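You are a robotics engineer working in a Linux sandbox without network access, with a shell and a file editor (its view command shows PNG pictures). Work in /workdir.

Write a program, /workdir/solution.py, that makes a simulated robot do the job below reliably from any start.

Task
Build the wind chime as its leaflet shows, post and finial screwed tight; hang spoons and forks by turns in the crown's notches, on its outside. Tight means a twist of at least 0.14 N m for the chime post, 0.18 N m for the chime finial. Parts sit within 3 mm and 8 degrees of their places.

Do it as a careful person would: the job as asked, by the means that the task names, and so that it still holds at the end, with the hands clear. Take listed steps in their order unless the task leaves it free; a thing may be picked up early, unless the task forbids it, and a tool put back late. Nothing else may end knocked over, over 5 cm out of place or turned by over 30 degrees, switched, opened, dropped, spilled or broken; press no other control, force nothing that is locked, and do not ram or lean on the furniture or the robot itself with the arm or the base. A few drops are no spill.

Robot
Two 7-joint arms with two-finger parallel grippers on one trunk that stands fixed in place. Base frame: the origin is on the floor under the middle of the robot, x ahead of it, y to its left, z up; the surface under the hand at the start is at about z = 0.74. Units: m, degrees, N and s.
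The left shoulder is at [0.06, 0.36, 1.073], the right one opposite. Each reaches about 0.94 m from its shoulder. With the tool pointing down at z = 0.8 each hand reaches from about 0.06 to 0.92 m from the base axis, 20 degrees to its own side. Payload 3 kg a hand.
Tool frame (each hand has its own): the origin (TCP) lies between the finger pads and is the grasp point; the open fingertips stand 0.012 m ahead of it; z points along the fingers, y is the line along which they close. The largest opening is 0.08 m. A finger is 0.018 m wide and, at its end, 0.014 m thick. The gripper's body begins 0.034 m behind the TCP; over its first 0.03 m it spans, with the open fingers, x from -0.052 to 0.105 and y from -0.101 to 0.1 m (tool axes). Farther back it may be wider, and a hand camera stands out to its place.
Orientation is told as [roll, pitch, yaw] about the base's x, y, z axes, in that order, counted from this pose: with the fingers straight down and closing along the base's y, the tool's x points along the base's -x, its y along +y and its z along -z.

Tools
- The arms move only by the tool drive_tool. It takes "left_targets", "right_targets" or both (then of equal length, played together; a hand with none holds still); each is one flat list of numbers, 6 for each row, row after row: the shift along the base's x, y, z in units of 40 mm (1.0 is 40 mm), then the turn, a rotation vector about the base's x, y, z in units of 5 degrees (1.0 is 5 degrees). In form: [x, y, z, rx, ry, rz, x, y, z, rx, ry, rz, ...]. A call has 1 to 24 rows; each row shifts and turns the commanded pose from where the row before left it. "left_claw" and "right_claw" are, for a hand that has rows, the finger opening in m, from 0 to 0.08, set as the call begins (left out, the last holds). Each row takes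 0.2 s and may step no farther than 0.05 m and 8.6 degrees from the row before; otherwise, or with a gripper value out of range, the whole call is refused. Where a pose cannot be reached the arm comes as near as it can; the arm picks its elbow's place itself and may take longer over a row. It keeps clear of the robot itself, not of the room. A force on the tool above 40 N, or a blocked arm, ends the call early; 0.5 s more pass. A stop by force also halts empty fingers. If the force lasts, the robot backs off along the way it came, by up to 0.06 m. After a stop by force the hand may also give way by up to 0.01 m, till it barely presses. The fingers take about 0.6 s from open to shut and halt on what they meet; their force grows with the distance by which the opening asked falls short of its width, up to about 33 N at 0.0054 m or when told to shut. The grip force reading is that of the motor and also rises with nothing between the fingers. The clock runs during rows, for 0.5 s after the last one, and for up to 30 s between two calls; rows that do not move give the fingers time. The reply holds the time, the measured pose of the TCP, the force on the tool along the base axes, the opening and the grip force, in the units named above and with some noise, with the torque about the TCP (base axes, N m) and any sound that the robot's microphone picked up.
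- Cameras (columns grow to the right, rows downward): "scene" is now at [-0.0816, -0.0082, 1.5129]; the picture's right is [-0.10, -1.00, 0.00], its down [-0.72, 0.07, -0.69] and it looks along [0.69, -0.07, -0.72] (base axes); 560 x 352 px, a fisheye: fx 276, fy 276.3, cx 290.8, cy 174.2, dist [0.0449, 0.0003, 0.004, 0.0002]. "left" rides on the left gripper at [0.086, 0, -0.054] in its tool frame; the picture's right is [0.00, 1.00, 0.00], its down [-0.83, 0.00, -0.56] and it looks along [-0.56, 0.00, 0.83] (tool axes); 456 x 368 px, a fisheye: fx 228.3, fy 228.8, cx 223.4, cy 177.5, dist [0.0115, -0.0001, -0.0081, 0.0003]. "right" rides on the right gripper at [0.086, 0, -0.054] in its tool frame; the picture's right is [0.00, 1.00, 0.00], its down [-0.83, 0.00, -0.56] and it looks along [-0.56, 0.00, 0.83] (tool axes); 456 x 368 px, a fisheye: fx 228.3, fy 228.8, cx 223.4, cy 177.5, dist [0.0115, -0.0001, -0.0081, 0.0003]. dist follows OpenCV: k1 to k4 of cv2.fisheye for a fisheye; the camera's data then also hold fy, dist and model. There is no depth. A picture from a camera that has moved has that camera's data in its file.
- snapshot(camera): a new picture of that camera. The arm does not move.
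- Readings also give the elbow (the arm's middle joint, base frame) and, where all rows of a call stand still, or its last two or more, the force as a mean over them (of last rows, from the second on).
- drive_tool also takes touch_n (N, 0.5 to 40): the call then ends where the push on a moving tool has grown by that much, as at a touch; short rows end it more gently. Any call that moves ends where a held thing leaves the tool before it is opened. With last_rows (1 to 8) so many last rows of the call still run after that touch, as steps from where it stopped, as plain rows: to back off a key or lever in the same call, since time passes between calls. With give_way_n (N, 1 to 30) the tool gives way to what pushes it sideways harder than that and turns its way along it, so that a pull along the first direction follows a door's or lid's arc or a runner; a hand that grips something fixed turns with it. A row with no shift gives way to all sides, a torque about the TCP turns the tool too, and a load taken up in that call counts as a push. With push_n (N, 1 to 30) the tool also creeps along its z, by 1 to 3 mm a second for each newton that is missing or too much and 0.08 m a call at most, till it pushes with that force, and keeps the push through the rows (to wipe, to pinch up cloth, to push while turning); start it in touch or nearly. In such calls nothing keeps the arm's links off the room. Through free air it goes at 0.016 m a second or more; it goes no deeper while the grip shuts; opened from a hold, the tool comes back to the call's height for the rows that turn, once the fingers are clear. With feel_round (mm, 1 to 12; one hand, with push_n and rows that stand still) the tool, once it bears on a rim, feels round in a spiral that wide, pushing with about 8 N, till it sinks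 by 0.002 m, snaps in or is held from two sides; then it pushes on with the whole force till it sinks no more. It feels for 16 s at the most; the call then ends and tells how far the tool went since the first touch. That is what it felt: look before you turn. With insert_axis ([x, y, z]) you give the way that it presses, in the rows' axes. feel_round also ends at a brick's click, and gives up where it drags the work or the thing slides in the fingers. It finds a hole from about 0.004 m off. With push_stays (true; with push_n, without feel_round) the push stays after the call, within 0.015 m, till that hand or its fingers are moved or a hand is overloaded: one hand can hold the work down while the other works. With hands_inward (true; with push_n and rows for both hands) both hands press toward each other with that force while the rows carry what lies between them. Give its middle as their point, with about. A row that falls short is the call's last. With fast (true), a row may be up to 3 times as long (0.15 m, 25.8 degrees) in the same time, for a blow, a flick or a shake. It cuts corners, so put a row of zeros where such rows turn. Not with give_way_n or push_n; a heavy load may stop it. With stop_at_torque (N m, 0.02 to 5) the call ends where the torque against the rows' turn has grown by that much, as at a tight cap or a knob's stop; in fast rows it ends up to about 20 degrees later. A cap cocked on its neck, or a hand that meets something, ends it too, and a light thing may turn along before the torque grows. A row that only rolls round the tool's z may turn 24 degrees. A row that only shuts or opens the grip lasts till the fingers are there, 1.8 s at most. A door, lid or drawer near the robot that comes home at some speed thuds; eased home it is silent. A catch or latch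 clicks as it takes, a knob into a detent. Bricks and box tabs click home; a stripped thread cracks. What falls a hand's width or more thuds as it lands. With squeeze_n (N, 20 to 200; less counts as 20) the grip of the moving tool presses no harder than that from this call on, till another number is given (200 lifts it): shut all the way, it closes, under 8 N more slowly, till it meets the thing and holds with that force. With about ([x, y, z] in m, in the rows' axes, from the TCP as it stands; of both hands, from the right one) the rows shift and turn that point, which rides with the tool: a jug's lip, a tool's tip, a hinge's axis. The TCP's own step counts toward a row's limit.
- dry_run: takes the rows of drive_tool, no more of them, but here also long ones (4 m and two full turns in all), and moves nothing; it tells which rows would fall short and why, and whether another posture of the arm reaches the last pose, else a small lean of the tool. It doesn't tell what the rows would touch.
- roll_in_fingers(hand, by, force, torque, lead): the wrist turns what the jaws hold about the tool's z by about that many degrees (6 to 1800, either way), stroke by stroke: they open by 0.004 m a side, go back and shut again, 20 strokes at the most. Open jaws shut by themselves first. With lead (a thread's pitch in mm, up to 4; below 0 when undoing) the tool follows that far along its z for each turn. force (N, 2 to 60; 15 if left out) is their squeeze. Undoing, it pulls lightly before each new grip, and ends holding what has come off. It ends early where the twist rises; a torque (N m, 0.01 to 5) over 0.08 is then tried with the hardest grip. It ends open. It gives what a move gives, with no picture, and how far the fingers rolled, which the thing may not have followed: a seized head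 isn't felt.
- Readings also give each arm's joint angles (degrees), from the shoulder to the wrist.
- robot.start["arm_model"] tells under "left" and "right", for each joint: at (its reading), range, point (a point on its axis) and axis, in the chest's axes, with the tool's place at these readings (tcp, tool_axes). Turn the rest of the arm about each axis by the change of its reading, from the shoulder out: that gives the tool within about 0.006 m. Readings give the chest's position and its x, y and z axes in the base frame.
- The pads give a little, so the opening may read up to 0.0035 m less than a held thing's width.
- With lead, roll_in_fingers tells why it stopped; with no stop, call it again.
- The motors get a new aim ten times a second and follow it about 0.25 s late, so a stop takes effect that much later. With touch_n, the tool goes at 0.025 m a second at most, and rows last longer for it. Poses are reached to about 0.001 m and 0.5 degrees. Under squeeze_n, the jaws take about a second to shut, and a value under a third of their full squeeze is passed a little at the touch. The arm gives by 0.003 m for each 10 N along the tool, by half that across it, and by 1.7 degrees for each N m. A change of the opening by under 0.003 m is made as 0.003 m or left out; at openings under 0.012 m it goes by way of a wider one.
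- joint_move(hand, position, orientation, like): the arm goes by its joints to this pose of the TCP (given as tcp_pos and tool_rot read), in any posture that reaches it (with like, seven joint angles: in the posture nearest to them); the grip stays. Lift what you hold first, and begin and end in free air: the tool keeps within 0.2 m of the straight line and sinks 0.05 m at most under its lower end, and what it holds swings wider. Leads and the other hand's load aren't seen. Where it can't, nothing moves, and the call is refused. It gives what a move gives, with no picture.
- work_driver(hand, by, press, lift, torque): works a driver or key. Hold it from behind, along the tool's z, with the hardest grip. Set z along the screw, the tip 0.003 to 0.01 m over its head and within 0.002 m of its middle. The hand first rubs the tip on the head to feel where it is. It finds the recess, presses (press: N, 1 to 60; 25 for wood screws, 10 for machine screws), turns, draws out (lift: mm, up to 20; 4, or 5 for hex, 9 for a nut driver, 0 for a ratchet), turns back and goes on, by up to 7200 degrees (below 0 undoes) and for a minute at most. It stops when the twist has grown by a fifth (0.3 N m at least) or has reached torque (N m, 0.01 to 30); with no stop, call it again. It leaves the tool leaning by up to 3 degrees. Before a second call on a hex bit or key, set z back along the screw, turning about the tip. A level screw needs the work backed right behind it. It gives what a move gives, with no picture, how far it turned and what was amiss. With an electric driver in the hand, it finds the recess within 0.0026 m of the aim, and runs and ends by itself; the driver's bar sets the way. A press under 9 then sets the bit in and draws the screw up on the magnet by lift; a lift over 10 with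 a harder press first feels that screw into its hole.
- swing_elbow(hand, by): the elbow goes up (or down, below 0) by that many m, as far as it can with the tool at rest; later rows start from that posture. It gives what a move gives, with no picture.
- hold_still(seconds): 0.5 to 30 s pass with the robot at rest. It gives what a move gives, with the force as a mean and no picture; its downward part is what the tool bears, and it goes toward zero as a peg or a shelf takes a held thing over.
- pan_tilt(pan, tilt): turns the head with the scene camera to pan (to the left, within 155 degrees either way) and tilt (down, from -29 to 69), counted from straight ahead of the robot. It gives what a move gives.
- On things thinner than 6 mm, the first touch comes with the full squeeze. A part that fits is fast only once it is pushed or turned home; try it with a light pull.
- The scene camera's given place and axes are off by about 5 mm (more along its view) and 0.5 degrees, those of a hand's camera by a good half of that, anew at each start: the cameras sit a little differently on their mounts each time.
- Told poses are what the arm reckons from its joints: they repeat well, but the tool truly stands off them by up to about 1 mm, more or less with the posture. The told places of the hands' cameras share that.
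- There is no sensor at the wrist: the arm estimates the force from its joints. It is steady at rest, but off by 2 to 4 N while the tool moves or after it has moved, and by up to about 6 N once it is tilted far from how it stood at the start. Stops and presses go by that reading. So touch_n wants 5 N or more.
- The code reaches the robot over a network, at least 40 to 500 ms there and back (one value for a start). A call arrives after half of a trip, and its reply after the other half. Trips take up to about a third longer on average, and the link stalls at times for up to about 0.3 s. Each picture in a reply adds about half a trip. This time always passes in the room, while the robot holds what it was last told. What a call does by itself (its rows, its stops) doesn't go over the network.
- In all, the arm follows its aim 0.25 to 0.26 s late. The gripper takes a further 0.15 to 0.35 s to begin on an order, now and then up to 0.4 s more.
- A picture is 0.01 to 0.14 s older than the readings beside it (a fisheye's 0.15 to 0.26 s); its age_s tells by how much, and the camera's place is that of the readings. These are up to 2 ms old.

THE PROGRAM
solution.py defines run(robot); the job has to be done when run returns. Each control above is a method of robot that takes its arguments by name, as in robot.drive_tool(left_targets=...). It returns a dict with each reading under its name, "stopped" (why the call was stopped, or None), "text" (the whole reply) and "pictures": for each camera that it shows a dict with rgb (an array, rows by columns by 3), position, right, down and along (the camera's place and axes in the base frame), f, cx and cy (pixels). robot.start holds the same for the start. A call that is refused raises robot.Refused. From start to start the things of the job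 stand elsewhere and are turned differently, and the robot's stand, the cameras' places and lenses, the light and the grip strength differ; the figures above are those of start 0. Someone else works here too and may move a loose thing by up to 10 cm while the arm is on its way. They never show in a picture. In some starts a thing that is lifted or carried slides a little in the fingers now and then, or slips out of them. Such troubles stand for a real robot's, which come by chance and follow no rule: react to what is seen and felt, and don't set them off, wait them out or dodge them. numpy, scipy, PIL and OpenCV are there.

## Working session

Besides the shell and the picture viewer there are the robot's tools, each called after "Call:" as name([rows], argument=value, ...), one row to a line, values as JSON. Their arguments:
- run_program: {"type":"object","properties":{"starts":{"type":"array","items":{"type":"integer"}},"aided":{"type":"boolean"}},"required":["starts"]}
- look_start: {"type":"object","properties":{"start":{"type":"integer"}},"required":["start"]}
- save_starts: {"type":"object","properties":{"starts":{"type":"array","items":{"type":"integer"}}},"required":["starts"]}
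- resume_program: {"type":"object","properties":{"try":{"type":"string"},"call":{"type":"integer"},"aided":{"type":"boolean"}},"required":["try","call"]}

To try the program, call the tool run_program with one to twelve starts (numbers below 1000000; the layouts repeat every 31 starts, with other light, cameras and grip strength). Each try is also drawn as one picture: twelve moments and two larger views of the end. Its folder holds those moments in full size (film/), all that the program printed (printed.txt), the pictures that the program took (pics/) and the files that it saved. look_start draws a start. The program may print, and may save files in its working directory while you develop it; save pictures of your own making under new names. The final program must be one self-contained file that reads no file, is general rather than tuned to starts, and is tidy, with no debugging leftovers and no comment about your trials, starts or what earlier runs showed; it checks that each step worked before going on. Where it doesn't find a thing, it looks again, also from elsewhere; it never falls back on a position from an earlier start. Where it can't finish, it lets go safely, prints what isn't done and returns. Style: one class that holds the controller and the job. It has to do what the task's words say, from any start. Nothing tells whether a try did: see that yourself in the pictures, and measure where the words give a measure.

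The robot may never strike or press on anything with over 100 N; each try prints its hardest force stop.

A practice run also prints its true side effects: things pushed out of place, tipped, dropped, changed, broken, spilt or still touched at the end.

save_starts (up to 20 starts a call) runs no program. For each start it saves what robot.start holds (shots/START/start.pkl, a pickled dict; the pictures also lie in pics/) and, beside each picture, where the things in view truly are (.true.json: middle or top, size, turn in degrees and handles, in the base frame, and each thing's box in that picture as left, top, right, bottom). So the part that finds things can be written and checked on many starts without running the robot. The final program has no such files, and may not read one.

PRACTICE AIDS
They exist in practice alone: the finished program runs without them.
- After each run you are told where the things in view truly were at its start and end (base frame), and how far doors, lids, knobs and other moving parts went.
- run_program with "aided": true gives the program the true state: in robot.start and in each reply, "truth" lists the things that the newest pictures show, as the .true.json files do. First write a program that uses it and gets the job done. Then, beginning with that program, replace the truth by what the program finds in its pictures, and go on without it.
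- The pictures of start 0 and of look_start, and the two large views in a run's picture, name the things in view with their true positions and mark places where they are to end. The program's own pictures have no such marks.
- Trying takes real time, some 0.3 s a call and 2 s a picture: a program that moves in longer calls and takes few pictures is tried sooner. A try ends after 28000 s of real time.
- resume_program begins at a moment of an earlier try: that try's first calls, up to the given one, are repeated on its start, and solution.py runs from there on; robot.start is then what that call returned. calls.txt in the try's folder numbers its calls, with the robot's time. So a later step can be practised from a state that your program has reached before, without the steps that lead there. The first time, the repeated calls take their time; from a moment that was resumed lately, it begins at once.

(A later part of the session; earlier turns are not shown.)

View /workdir/tmp/a.png

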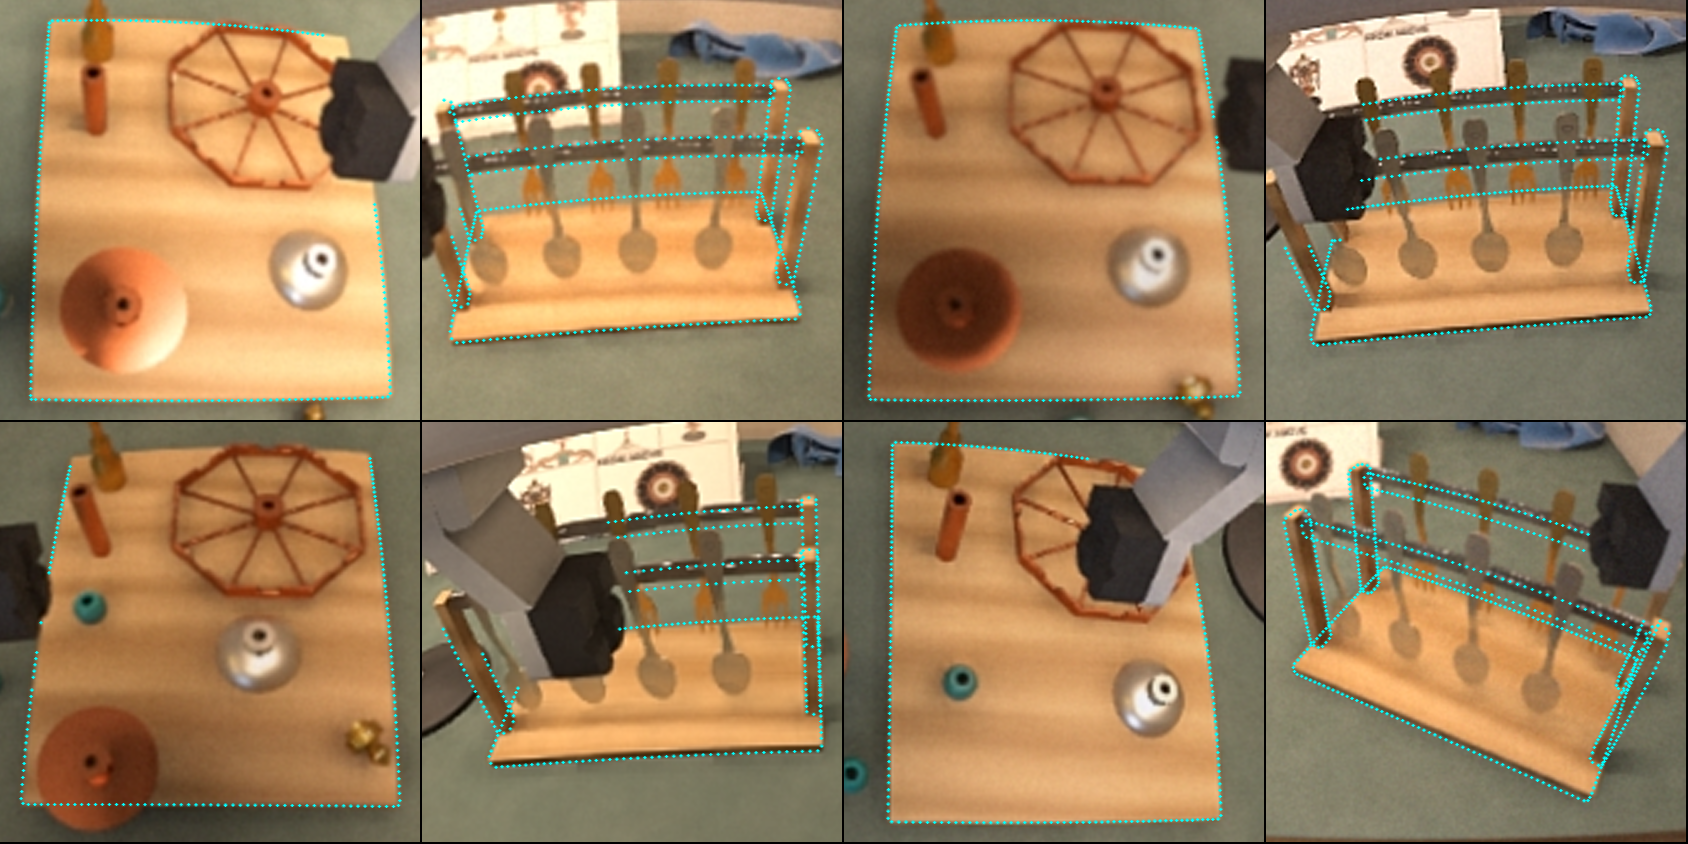

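```bash
cd /workdir && ls -la . src dev runs | head -100 && cat src/a_head.py
```

```text
.:
total 48
drwxr-xr-x  9 agent agent 4096 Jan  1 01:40 .
drwxr-xr-x 22 root  root  4096 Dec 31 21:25 ..
drwxr-xr-x  2 agent agent 4096 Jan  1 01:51 dev
drwxr-xr-x  2 agent agent 4096 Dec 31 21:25 pics
drwxr-xr-x 27 agent agent 4096 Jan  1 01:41 runs
drwxr-xr-x 33 agent agent 4096 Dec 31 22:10 shots
-rw-r--r--  1 agent agent 6034 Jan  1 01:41 solution.py
drwxr-xr-x  2 agent agent 4096 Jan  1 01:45 src
drwxr-xr-x  3 agent agent 4096 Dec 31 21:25 start0
drwxr-xr-x  2 agent agent 4096 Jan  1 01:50 tmp

dev:
total 100
drwxr-xr-x 2 agent agent 4096 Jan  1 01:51 .
drwxr-xr-x 9 agent agent 4096 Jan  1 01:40 ..
-rw-r--r-- 1 agent agent 2379 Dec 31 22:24 base.py
-rw-r--r-- 1 agent agent  520 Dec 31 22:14 e1.py
-rw-r--r-- 1 agent agent 1471 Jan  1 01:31 e10.py
-rw-r--r-- 1 agent agent 2272 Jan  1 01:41 e11.py
-rw-r--r-- 1 agent agent 1835 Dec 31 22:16 e2.py
-rw-r--r-- 1 agent agent 1489 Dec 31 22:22 e3.py
-rw-r--r-- 1 agent agent  962 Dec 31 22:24 e4.py
-rw-r--r-- 1 agent agent  653 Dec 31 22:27 e5.py
-rw-r--r-- 1 agent agent 1286 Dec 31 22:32 e6.py
-rw-r--r-- 1 agent agent  953 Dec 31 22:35 e7.py
-rw-r--r-- 1 agent agent 2589 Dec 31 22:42 e8.py
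-rw-r--r-- 1 agent agent 1487 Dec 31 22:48 e9.py
-rw-r--r-- 1 agent agent 1383 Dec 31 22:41 kin.py
-rw-r--r-- 1 agent agent 1964 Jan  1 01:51 old_shapes.py
-rw-r--r-- 1 agent agent 1770 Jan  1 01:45 t1.py
-rw-r--r-- 1 agent agent 1945 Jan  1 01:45 t2.py
-rw-r--r-- 1 agent agent 1373 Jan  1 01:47 t3.py
-rw-r--r-- 1 agent agent  621 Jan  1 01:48 t4.py
-rw-r--r-- 1 agent agent 1697 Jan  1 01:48 t5.py
-rw-r--r-- 1 agent agent 1253 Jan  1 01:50 t6.py
-rw-r--r-- 1 agent agent 1439 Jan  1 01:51 t7.py
-rw-r--r-- 1 agent agent 3928 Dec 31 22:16 tools.py
-rw-r--r-- 1 agent agent 2100 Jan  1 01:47 v.py

runs:
total 108
drwxr-xr-x 27 agent agent 4096 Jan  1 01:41 .
drwxr-xr-x  9 agent agent 4096 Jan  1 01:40 ..
drwxr-xr-x  3 agent agent 4096 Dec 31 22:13 003_start1
drwxr-xr-x  4 agent agent 4096 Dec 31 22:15 004_start0
drwxr-xr-x  4 agent agent 4096 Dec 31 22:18 005_start0
drwxr-xr-x  4 agent agent 4096 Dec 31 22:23 006_start0
drwxr-xr-x  4 agent agent 4096 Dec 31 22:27 007_start0
drwxr-xr-x  4 agent agent 4096 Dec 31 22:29 008_start0
drwxr-xr-x  4 agent agent 4096 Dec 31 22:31 009_start0
drwxr-xr-x  4 agent agent 4096 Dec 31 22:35 010_start0
drwxr-xr-x  4 agent agent 4096 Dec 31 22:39 011_start0
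drwxr-xr-x  4 agent agent 4096 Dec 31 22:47 012_start0
drwxr-xr-x  4 agent agent 4096 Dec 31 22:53 013_start0
drwxr-xr-x  4 agent agent 4096 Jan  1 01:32 014_start0
drwxr-xr-x  4 agent agent 4096 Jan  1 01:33 014_start1
drwxr-xr-x  4 agent agent 4096 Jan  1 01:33 014_start10
drwxr-xr-x  4 agent agent 4096 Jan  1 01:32 014_start11
drwxr-xr-x  4 agent agent 4096 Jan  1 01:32 014_start2
drwxr-xr-x  4 agent agent 4096 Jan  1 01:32 014_start3
drwxr-xr-x  4 agent agent 4096 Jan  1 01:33 014_start4
drwxr-xr-x  4 agent agent 4096 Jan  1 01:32 014_start5
drwxr-xr-x  4 agent agent 4096 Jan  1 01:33 014_start6
drwxr-xr-x  4 agent agent 4096 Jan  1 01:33 014_start7
drwxr-xr-x  4 agent agent 4096 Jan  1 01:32 014_start8
drwxr-xr-x  4 agent agent 4096 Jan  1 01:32 014_start9
drwxr-xr-x  4 agent agent 4096 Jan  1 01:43 015_start11
drwxr-xr-x  4 agent agent 4096 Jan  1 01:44 015_start7

src:
total 32
drwxr-xr-x 2 agent agent  4096 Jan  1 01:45 .
drwxr-xr-x 9 agent agent  4096 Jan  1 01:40 ..
-rw-r--r-- 1 agent agent  1354 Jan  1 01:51 a_head.py
-rw-r--r-- 1 agent agent 13430 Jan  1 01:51 b_see.py
-rw-r--r-- 1 agent agent  4057 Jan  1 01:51 c_shapes.py
"""Builds the wind chime of the leaflet and hangs its spoons and forks."""
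import cv2
import numpy as np
from scipy import ndimage
from scipy.spatial.transform import Rotation

MM = 0.001
TABLE = 0.74
UP = np.array([0.0, 0.0, 1.0])
FINGERS_DOWN = np.diag([-1.0, 1.0, -1.0])
CAMERA_PLACE = np.array([0.0864, 0.0, -0.0545])
CAMERA_AXES = np.array([[0, 1, 0], [-0.8272, 0, -0.5619], [-0.5619, 0, 0.8272]])


# ---------------------------------------------------------------- geometry

def unit(v):
    return v / (np.linalg.norm(v, axis=-1, keepdims=True) + 1e-12)


def turn(axis, degrees):
    return cv2.Rodrigues(np.asarray(axis, float) * np.radians(degrees))[0]


def rotation_vector(matrix):
    return Rotation.from_matrix(matrix).as_rotvec(degrees=True)


def heading(degrees):
    return np.array([np.cos(np.radians(degrees)), np.sin(np.radians(degrees)), 0.0])


def bearing(v):
    return np.degrees(np.arctan2(v[1], v[0]))


def wrap(degrees, period=360):
    return (degrees + period / 2) % period - period / 2


def at_height(point, z):
    return np.array([point[0], point[1], z])


def apart(a, b):
    return float(np.hypot(a[0] - b[0], a[1] - b[1]))


def stance(yaw=0.0, lean=0.0):
    """Tool axes with the camera looking toward `yaw` and the fingers leaning that way."""
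    return turn(UP, yaw) @ turn([0, 1, 0], -lean) @ FINGERS_DOWN
```

```bash
cd /workdir && cat src/b_see.py
```

```text
# ---------------------------------------------------------------- pictures

def make_view(picture, tcp, tool, width, mount):
    view = {key: picture[key] for key in ("f", "fy", "cx", "cy", "dist")}
    view["rgb"] = cv2.GaussianBlur(picture["rgb"].astype(np.float32), (0, 0), 0.6)
    view.update(tcp=tcp, tool=tool, width=width, colours={})
    view["cloth"] = cloth_colour(view).astype(np.float32)
    return mount_view(view, mount)


def mount_view(view, mount):
    view["eye"] = view["tcp"] + view["tool"] @ mount[0]
    view["axes"] = mount[1] @ view["tool"].T
    return view


def project(view, points):
    x, y, z = np.moveaxis((points - view["eye"]) @ view["axes"].T, -1, 0)
    r = np.hypot(x, y) + 1e-12
    t = np.arctan2(r, z)
    k, s = view["dist"], np.minimum(t, 1.3) ** 2
    scale = t * (1 + s * (k[0] + s * (k[1] + s * (k[2] + s * k[3])))) / r
    return np.stack([view["cx"] + view["f"] * x * scale, view["cy"] + view["fy"] * y * scale], -1)


def sample(image, pixels):
    """Interpolates a picture at an array of pixels with two leading axes."""
    pixels = pixels.astype(np.float32)
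    return cv2.remap(image, pixels[..., 0], pixels[..., 1], cv2.INTER_LINEAR,
                     borderMode=cv2.BORDER_REPLICATE)


def in_sight(view, points):
    """Tells which points are in the picture and not behind the camera's own hand."""
    u, v = np.moveaxis(project(view, points), -1, 0)
    rows, columns = view["rgb"].shape[:2]
    seen = (u > 4) & (u < columns - 5) & (v > 4) & (v < rows - 5)
    seen &= np.hypot(u - view["cx"], v - view["cy"]) < view["f"]
    eye = (view["eye"] - view["tcp"]) @ view["tool"]
    ray = (points - view["eye"]) @ view["tool"]
    for x in (0.0105, 0.0, -0.0105):
        share = (x - eye[0]) / np.minimum(ray[..., 0], -1e-6)
        y = np.abs(eye[1] + share * ray[..., 1]) - view["width"] / 2
        z = eye[2] + share * ray[..., 2]
        rise = np.clip(-0.007 - z, 0, 1)
        finger = (z < 0.0135) & (y > -0.001 + 0.6 * rise) & (y < 0.016 + np.clip(0.005 - z, 0, 0.018))
        seen &= ~((share < 1) & (finger | (z < -0.027)))
    return seen


# ---------------------------------------------------------------- outlines

def lathe_outline(profile, eye, step):
    """Points and tangents of the creases and contours that `eye` sees of a turned body."""
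    r, z = profile.T
    along = unit(np.diff(profile, axis=0))
    normal = np.stack([along[:, 1], -along[:, 0]], 1)
    reach, side = np.hypot(eye[0], eye[1]) + 1e-9, np.arctan2(eye[1], eye[0])
    offset = normal[:, 1] * (eye[2] - z[:-1]) - normal[:, 0] * r[:-1]
    points, tangents = [], []
    for i in range(1, len(r) - 1):
        angle = np.linspace(-np.pi, np.pi, max(10, int(2 * np.pi * r[i] / step)), endpoint=False)
        front = normal[i - 1:i + 1, :1] * reach * np.cos(angle) + offset[i - 1:i + 1, None] > 0
        sharp = along[i - 1] @ along[i] < 0.75
        angle = side + angle[front.any(0) if sharp else front[0] != front[1]]
        cos, sin = np.cos(angle), np.sin(angle)
        points.append(np.stack([r[i] * cos, r[i] * sin, np.full_like(cos, z[i])], 1))
        tangents.append(np.stack([-sin, cos, 0 * cos], 1))
    for i in np.flatnonzero(np.abs(offset) < normal[:, 0] * reach * np.sign(normal[:, 0])):
        count = int(np.linalg.norm(profile[i + 1] - profile[i]) / step + 0.5)
        rz = profile[i] + np.outer((np.arange(count) + 0.5) / max(count, 1), profile[i + 1] - profile[i])
        for sign in (-1, 1) if along[i, 1] > 0 else ():
            angle = side + sign * np.arccos(-offset[i] / (normal[i, 0] * reach))
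            spread = np.array([[np.cos(angle), np.sin(angle), 0], [0, 0, 1]])
            points.append(rz @ spread)
            tangents.append(np.tile(along[i] @ spread, (count, 1)))
    points, tangents = np.vstack(points), np.vstack(tangents)
    clear = ~behind_lathe(profile, points, eye)
    return points[clear], tangents[clear]


def behind_lathe(profile, points, eye):
    top = np.argmax(profile[:, 1])
    r, z = profile[1:top + 1].T
    z = np.maximum.accumulate(z) + np.arange(top) * 1e-7
    steps = np.geomspace(0.001, 0.15, 28)[:, None, None]
    path = points + steps * unit(eye - points)
    radius = np.interp(path[..., 2], z, r, left=0, right=0)
    return (np.hypot(path[..., 0], path[..., 1]) < radius - 0.0004).any(0)


def along_wires(wires, step):
    """Evenly spaced points and their tangents on straight edges."""
    span = wires[:, 1] - wires[:, 0]
    count = np.maximum(np.linalg.norm(span, axis=1) // step, 1).astype(int)
    index = np.repeat(np.arange(len(wires)), count)
    share = (np.arange(len(index)) - (np.cumsum(count) - count)[index] + 0.5) / count[index]
    return wires[index, 0] + share[:, None] * span[index], unit(span)[index]


def outline(view, thing):
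    """The edges of a thing that a view should show: points, pixels and unit normals."""
    shape, place, axes = thing["shape"], thing["place"], thing["axes"]
    eye = (view["eye"] - place) @ axes
    step = max(2.5 * np.linalg.norm(eye) / view["f"], 0.0008)
    wires = shape.get("wires", np.zeros((0, 4, 3)))
    front = (wires[:, 2:] * (eye - wires[:, :1])).sum(-1) > 0
    points, tangents = along_wires(wires[front[:, 0] != front[:, 1]], step)
    if "profile" in shape:
        clear = ~behind_lathe(shape["profile"], points, eye)
        more = lathe_outline(shape["profile"], eye, step)
        points, tangents = np.vstack([points[clear], more[0]]), np.vstack([tangents[clear], more[1]])
    points, tangents = place + points @ axes.T, tangents @ axes.T
    seen = in_sight(view, points)
    for other in thing.get("behind", ()):
        local = [(p - other["place"]) @ other["axes"] for p in (points, view["eye"])]
        seen &= ~behind_lathe(other["shape"]["profile"], *local)
    points, tangents = points[seen], tangents[seen]
    pixels = project(view, points)
    return points, pixels, unit(project(view, points + 1e-4 * tangents) - pixels) @ [[0, 1], [-1, 0]]


def edge_strength(view, pixels, normals, offsets):
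    """Colour contrast across each edge point, at the given offsets along its normal."""
    across = pixels[:, None] + offsets[:, None] * normals[:, None]
    half, aside = 0.6 * normals[:, None], normals[:, None] @ [[0, 0.8], [-0.8, 0]]
    a, b = (sample(view["rgb"], across + s * half + aside) + sample(view["rgb"], across + s * half - aside)
            for s in (-1, 1))
    return np.linalg.norm(a - b, axis=-1) / np.sqrt(np.linalg.norm(a + b, axis=-1) + 60)


def edge_pull(view, thing, reach):
    """For each edge point: its place, pixels per metre across it, offset to the edge, weight."""
    points, pixels, normals = outline(view, thing)
    if len(points) < 3:
        return np.zeros((0, 3)), np.zeros((0, 3)), np.zeros(0), np.zeros(0)
    offsets = np.arange(-np.ceil(reach * 2) - 2, np.ceil(reach * 2) + 3) / 2
    strength = edge_strength(view, pixels, normals, offsets)
    left, middle, right = strength[:, :-2], strength[:, 1:-1], strength[:, 2:]
    peak = (middle >= left) & (middle > right)
    where = offsets[1:-1] + 0.25 * (right - left) / np.maximum(2 * middle - left - right, 1e-6)
    merit = peak * middle / (middle + 0.8) * np.clip(1 - (where / (reach + 0.5)) ** 2, 0, 1) ** 2
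    best = np.arange(len(points)), merit.argmax(1)
    gain = np.stack([((project(view, points + 1e-4 * e) - pixels) * normals).sum(1) for e in np.eye(3)], 1)
    return points, gain * 1e4, np.where(merit[best] > 0, where[best], 0), merit[best]


def fit(views, things, reaches=(4, 3, 2, 2, 1.5, 1.5), mount=None):
    """Moves the things, and the camera's mount if given, till their outlines lie on the edges.

    A thing's "slack" tells how far it may shift (m) and turn (degrees) along the base axes.
    """
    size = 6 * len(things) + 6
    slack = np.concatenate([t["slack"] for t in things] + [[0.004] * 3 + [0.5] * 3 if mount else [0] * 6])
    slack = slack * np.tile(np.repeat([1, np.pi / 180], 3), len(things) + 1)
    moved = np.zeros(size)
    for reach in reaches:
        matrix, target = np.eye(size), -moved
        for k, thing in enumerate(things):
            merits = []
            for view in views:
                points, gain, offset, merit = edge_pull(view, thing, reach)
                rows = np.zeros((len(points), size))
                rows[:, 6 * k:6 * k + 6] = np.c_[gain, np.cross(points - thing["place"], gain)]
                rows[:, -6:] = -np.c_[gain @ view["tool"], np.cross(points - view["eye"], gain) @ view["tool"]]
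                rows *= slack
                weight = merit * 150 / (len(points) + 50)
                matrix += rows.T @ (rows * weight[:, None])
                target = target + rows.T @ (weight * offset)
                merits.append(merit)
            merits = np.concatenate(merits)
            thing["support"] = float(merits.sum() / max(len(merits), 15))
        change = np.linalg.solve(matrix, target)
        moved += change
        change = (change * slack).reshape(-1, 2, 3)
        for thing, (shift, spin) in zip(things, change):
            thing["place"] = thing["place"] + shift
            thing["axes"] = cv2.Rodrigues(spin)[0] @ thing["axes"]
        if mount:
            mount[:] = mount[0] + change[-1, 0], mount[1] @ cv2.Rodrigues(change[-1, 1])[0].T
            for view in views:
                mount_view(view, mount)


# ---------------------------------------------------------------- searching

def colour_map(view, colour):
    """How much each pixel looks like one of the job's materials, from 0 to 1."""
    if colour not in view["colours"]:
        red, green, blue = np.moveaxis(np.log(view["rgb"] + 4) - view["cloth"], -1, 0)
        u, v = red - green, blue - green
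        margins = {
            "cloth": [0.11 - np.abs(u), 0.13 - np.abs(v), green + 0.9],
            "wood": [u - 0.14, 0.46 - u, -0.11 - v, v + 0.45, green],
            "teal": [-0.2 - u],
            "copper": [u + 0.33 * v - 0.33],
            "brass": [-0.45 - v, 0.28 - u - 0.33 * v],
            "silver": [u + v - 0.08, 0.36 - u, u + 0.1, green + 0.3],
            "iron": [u + v - 0.08, 0.36 - u, u, 0.05 - green],
        }[colour]
        view["colours"][colour] = np.clip(0.5 + np.min(margins, axis=0) / 0.08, 0, 1).astype(np.float32)
    return view["colours"][colour]


def cloth_colour(view):
    """The logarithm of the green table top's colour, to judge the other colours by."""
    logs = np.log(view["rgb"] + 4).reshape(-1, 3)
    u, v = logs[:, 0] - logs[:, 1], logs[:, 2] - logs[:, 1]
    green = (np.abs(u + 0.02) < 0.18) & (np.abs(v + 0.2) < 0.2) & (u + v < -0.11) & (logs[:, 1] > 3.6)
    return np.median(logs[green], axis=0) if green.sum() > 500 else np.log([95, 95, 78])


def ground_grid(low, high, step):
    x, y = (np.arange(a, b + step / 2, step) for a, b in zip(low, high))
    return np.stack(np.meshgrid(x, y, [0.0], indexing="ij"), -1)[:, :, 0]


def colour_plan(views, colour, points):
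    """Sums over the views how much a grid of points has the colour, and how often it is seen."""
    seen = [in_sight(view, points).astype(np.float32) for view in views]
    shown = [sample(colour_map(view, colour), project(view, points)) for view in views]
    return np.sum(np.multiply(seen, shown), axis=0), np.sum(seen, axis=0)


def peaks(score, size, count):
    found = np.argwhere((score == ndimage.maximum_filter(score, size)) & (score > 0.12))
    return sorted(map(tuple, found), key=lambda index: -score[index])[:count]


def round_candidates(views, shape, low, high, count):
    """Places between two corners where the colours lie as a round part's would."""
    step, border = 0.003, 0.1
    grid = ground_grid(np.subtract(low, border), np.add(high, border), step)
    radius = np.hypot(*np.mgrid[-32:33, -32:33]) * step / MM
    score = 0
    for z, *rings in shape["rings"]:
        total, seen = colour_plan(views, shape["colour"], grid + (TABLE + 0.004 + z * MM) * UP)
        for inner, outer, weight in rings:
            kernel = ((radius >= inner) & (radius <= outer)).astype(np.float32)
            kernel /= kernel.sum()
            score = score + weight * cv2.filter2D(total, -1, kernel) / (cv2.filter2D(seen, -1, kernel) + 0.3)
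    score = score * ((grid[..., :2] >= low) & (grid[..., :2] <= high)).all(-1) / len(shape["rings"])
    return [(grid[index] + (TABLE + 0.004) * UP, 0.0, score[index]) for index in peaks(score, 9, count)]


def plate_candidates(views, shape, low, high, count):
    """Places and headings at which a wooden plate of the shape's size lies on the cloth."""
    step, border = 0.005, 0.22
    grid = ground_grid(np.subtract(low, border), np.add(high, border), step) + (TABLE + 0.008) * UP
    wood, seen = colour_plan(views, "wood", grid)
    cloth = colour_plan(views, "cloth", grid)[0]
    plan = (wood - cloth) / (seen + 0.3)
    offsets = np.moveaxis(np.mgrid[-44:45, -44:45], 0, -1) * step
    yaws, scores = np.arange(-90, 90, 4.0), []
    for yaw in yaws:
        beyond = (np.abs(offsets @ turn(UP, yaw)[:2, :2]) - shape["half"]).max(-1)
        kernel = (-np.sign(beyond) * (np.abs(beyond) < 0.02)).astype(np.float32)
        scores.append(cv2.filter2D(plan, -1, kernel / np.abs(kernel).sum()))
    score = np.max(scores, axis=0) * ((grid[..., :2] >= low) & (grid[..., :2] <= high)).all(-1)
    best = np.argmax(scores, axis=0)
    return [(at_height(grid[index], TABLE), yaws[best[index]], score[index]) for index in peaks(score, 11, count)]
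```

```bash
cd /workdir && cat src/c_shapes.py && cat dev/v.py && cat dev/t7.py
```

```text
# ---------------------------------------------------------------- the parts, in mm

def lathe(*profile, bore=False):
    """A turned body from its radii and heights, bottom to top."""
    top = profile[-1][1]
    end = [(4.3, top), (4.3, top - 1)] if bore else [(0, top)]
    return np.array([(0, profile[0][1]), *profile, *end], float) * MM


def slab(corners, origin, first, second, thickness):
    """The edges of a flat polygon of some thickness: two ends and two face normals each."""
    first, second = np.array(first, float), np.array(second, float)
    face = np.cross(first, second)
    points = origin + np.array(corners, float) @ [first, second]
    sides = unit(np.cross(np.roll(points, -1, 0) - points, face))
    half, wires = face * thickness / 2, []
    for i, (a, b) in enumerate(zip(points, np.roll(points, -1, 0))):
        wires += [((a + s * half) * MM, (b + s * half) * MM, s * face, sides[i]) for s in (-1, 1)]
        if thickness > 5:
            wires.append(((a - half) * MM, (a + half) * MM, sides[i - 1], sides[i]))
    return np.array(wires)


def block(middle, size):
    x, y = size[0] / 2, size[1] / 2
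    return slab([(-x, -y), (x, -y), (x, y), (-x, y)], np.array(middle), (1, 0, 0), (0, 1, 0), size[2])


def mirrored(half):
    return list(half) + [(-y, z) for y, z in reversed(half)]


def crown_rim():
    """Eight notched sides; the x axis goes through a notch."""
    side = mirrored([(29, 0.5), (29, 13.7), (8.5, 13.7), (6, 8.2)])
    wires = np.vstack([slab(side, 70 * heading(a), heading(a + 90), UP, 2.5) for a in range(0, 360, 45)])
    return wires[np.abs(wires[:, 0, 2] - wires[:, 1, 2]) < 0.01]


def cutlery(lower):
    """A hanging spoon or fork from the top of its handle down; its hook points along x."""
    handle = [(2.4, -84), (2.8, -58), (4.2, -40), (6.5, -22), (7.4, -14), (7, -4), (4.5, 0)]
    wires = slab(mirrored(lower + handle), np.zeros(3), (0, 1, 0), UP, 2.3)
    wires[:, :2, 0] += np.interp(wires[:, :2, 2], [-0.084, -0.058], [0.008, 0])
    return wires


def rack():
    parts = [block((0, 0, 5), (150, 258, 10))]
    for x in (-40, 40):
        parts.append(slab(mirrored([(119, 120), (119, 132.5)]), np.array([x, 0, 0]), (0, 1, 0), UP, 2.5))
        parts += [block((x, y, 73), (16, 10, 126)) for y in (-124, 124)]
    return np.vstack(parts)


BALL = [(np.sqrt(11.8 ** 2 - (z - 10) ** 2), z) for z in np.linspace(0, 20, 9)]
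SHAPES = {
    "foot": dict(profile=lathe((68, 0), (68, 6.6), (12, 22), (4, 22), (4, 34)), colour="iron",
                 rings=[(8, (10, 62, 1), (74, 86, -1))]),
    "post": dict(profile=lathe((12, 0), (12, 28), (7.7, 35), (7.7, 50), (3.9, 50), (3.9, 233)), colour="brass",
                 rings=[(z, (0, 3.5, 1), (16, 24, -1)) for z in (20, 45, 90, 140, 190)]),
    "disc": dict(profile=lathe((42, 0), (42, 3), (12, 3), (12, 16), bore=True), colour="copper",
                 rings=[(5, (0, 38, 1), (47, 58, -1))]),
    "tube": dict(profile=lathe((7.9, 0), (7.9, 70), bore=True), colour="copper",
                 rings=[(z, (0, 5, 1), (16, 24, -1)) for z in (12, 35, 60)]),
    "bead": dict(profile=lathe(*BALL, bore=True), colour="teal", rings=[(10, (0, 9, 1), (18, 26, -0.7))]),
    "crown": dict(profile=lathe((12, 0), (12, 18), bore=True), wires=crown_rim(), colour="copper",
                  rings=[(9, (67, 77, 1), (0, 10, 0.4), (84, 95, -1), (30, 58, -0.4))]),
    "dome": dict(profile=lathe((30, 0), (30, 1.2), (26.5, 7.5), (19, 12.8), (10, 15.5), (10, 26), bore=True),
                 colour="silver", rings=[(12, (0, 24, 1), (36, 46, -1))]),
    "finial": dict(profile=lathe((9, 0), (9, 4), (13, 5), (13, 16), (5, 20), (7, 25), (5.5, 29), (1, 34)),
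                   colour="brass", rings=[(10, (0, 11, 1), (24, 32, -1))]),
    "board": dict(wires=block((0, 0, 4), (300, 250, 8)), half=(0.15, 0.125)),
    "rack": dict(wires=rack(), half=(0.075, 0.129)),
    "spoon": dict(wires=cutlery([(4, -136), (10, -129), (13.5, -114), (10.5, -99), (3, -92)])),
    "fork": dict(wires=cutlery([(9.5, -136), (10.5, -116), (9.5, -100), (3, -91)])),
}
import sys,pickle,glob
sys.path.insert(0,'/workdir/dev')
import tools as T
for f in sorted(glob.glob('/workdir/src/[a-e]_*.py')): exec(compile(open(f).read(),f,'exec'))
np.set_printoptions(precision=4,suppress=True,linewidth=200)
def nominal(): return [CAMERA_PLACE.copy(),CAMERA_AXES.copy()]
def oldview(p,width=0.08,mount=None,read=None,h=None):
    if read: tcp=np.array(read[h+'_tcp_pos']); R=T.rpy(*read[h+'_tool_rot']); width=read[h+'_width']
    else:
        R=Rotation.from_matrix(np.array([p['right'],p['down'],p['along']]).T@CAMERA_AXES).as_matrix(); tcp=p['position']-R@CAMERA_PLACE
    v=make_view(p,tcp,R,width,mount or nominal()); v['raw']=p['rgb']; return v
def overlay(v,things,size=420,pad=8,dots=True,box=None):
    O=[outline(v,t) for t in things]; P=np.vstack([o[1] for o in O])
    if len(P)==0: P=project(v,things[0]['place'])[None]
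    c=(P.min(0)+P.max(0))/2; half=(P.max(0)-P.min(0)).max()/2+pad
    if box: c,half=project(v,np.array(box[0],float)),box[1]
    k=size/2/half; M=np.array([[-k,0,size/2+k*c[0]],[0,-k,size/2+k*c[1]]])
    raw=v['raw'] if 'raw' in v else v['rgb'].astype(np.uint8)
    im=cv2.warpAffine(np.ascontiguousarray(raw[...,::-1]),M,(size,size),flags=cv2.INTER_CUBIC)
    if dots:
        for p in P: cv2.circle(im,tuple(np.round((M@[p[0],p[1],1])*8).astype(int)),8,(255,255,0),-1,cv2.LINE_AA,3)
    return im
def save(ims,n=4,name='a'): cv2.imwrite(f'/workdir/tmp/{name}.png',T.tile(ims,n))
def plane(v,o,ex,ey,w,h,res,grid=0.005):
    u=(np.arange(int(w/res))-int(w/res)/2+.5)*res; y=(np.arange(int(h/res))-int(h/res)/2+.5)*res
    P=np.asarray(o,float)+u[None,:,None]*np.asarray(ex,float)+y[:,None,None]*np.asarray(ey,float)
    uv=project(v,P).astype(np.float32)
    im=cv2.remap(np.ascontiguousarray(v['raw'][...,::-1]),uv[...,0],uv[...,1],cv2.INTER_CUBIC)
    H,W=im.shape[:2]
    for i in range(-40,41):
        for j in range(-40,41):
            x=int(round(W/2-.5+i*grid/res)); y=int(round(H/2-.5+j*grid/res))
            if 0<=x<W and 0<=y<H: cv2.circle(im,(x,y),2 if i==j==0 else 1,(255,255,0) if (i and j) else (255,0,255),-1)
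    return im
from v import *
import time
def load(run,s,h,mount,tags=None):
    S=pickle.load(open(f'/workdir/runs/{run}_start{s}/shots.pkl','rb')); V=[]
    for t,c,p,r in S:
        if c==h and t!='show' and (tags is None or t in tags): V.append(oldview(p,mount=mount,read=r['read'],h=h)); V[-1]['tag']=t
    return V
def thing(n,p,yaw=0,slack=(.005,.005,.003,0,0,0)): return dict(name=n,shape=SHAPES[n],place=np.array(p,float),axes=turn(UP,yaw),slack=np.array(slack,float))
if __name__=='__main__':
  ims=[]
  for s in range(12):
    V=load('014',s,'left',nominal(),('s0','s1','s3')); W=load('014',s,'right',nominal(),('s0','s1','s3')); t0=time.time(); line=[]
    for n in('foot','post','disc','tube','bead','crown','dome','finial'):
        C=round_candidates(V,SHAPES[n],(0.5,-0.3),(0.97,0.55),3)
        tr=[np.array(t['centre']) for t in T.truth(s) if n in t['name']]
        line.append(n+' '+','.join('%.2f%s'%(c[2],'*' if tr and min(apart(c[0],t) for t in tr)<0.01 else '') for c in C))
    for n,U,lo,hi in(('board',V,(0.55,-0.1),(0.95,0.45)),('rack',W,(0.55,-0.6),(0.95,-0.1))):
        C=plate_candidates(U,SHAPES[n],lo,hi,2); line.append(n+' '+','.join('%.2f(%d)'%(c[2],c[1]) for c in C))
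        t=thing(n,C[0][0],C[0][1],(.01,.01,.001,0,0,5)); fit(U,[t],(5,4,3,2,2)); line.append('%.2f'%t['support'])
        if s<4: ims.append(overlay(U[2 if n=='board' else 1],[t]))
    print(s,'%.1fs'%(time.time()-t0),' '.join(line))
  save(ims,4)
```

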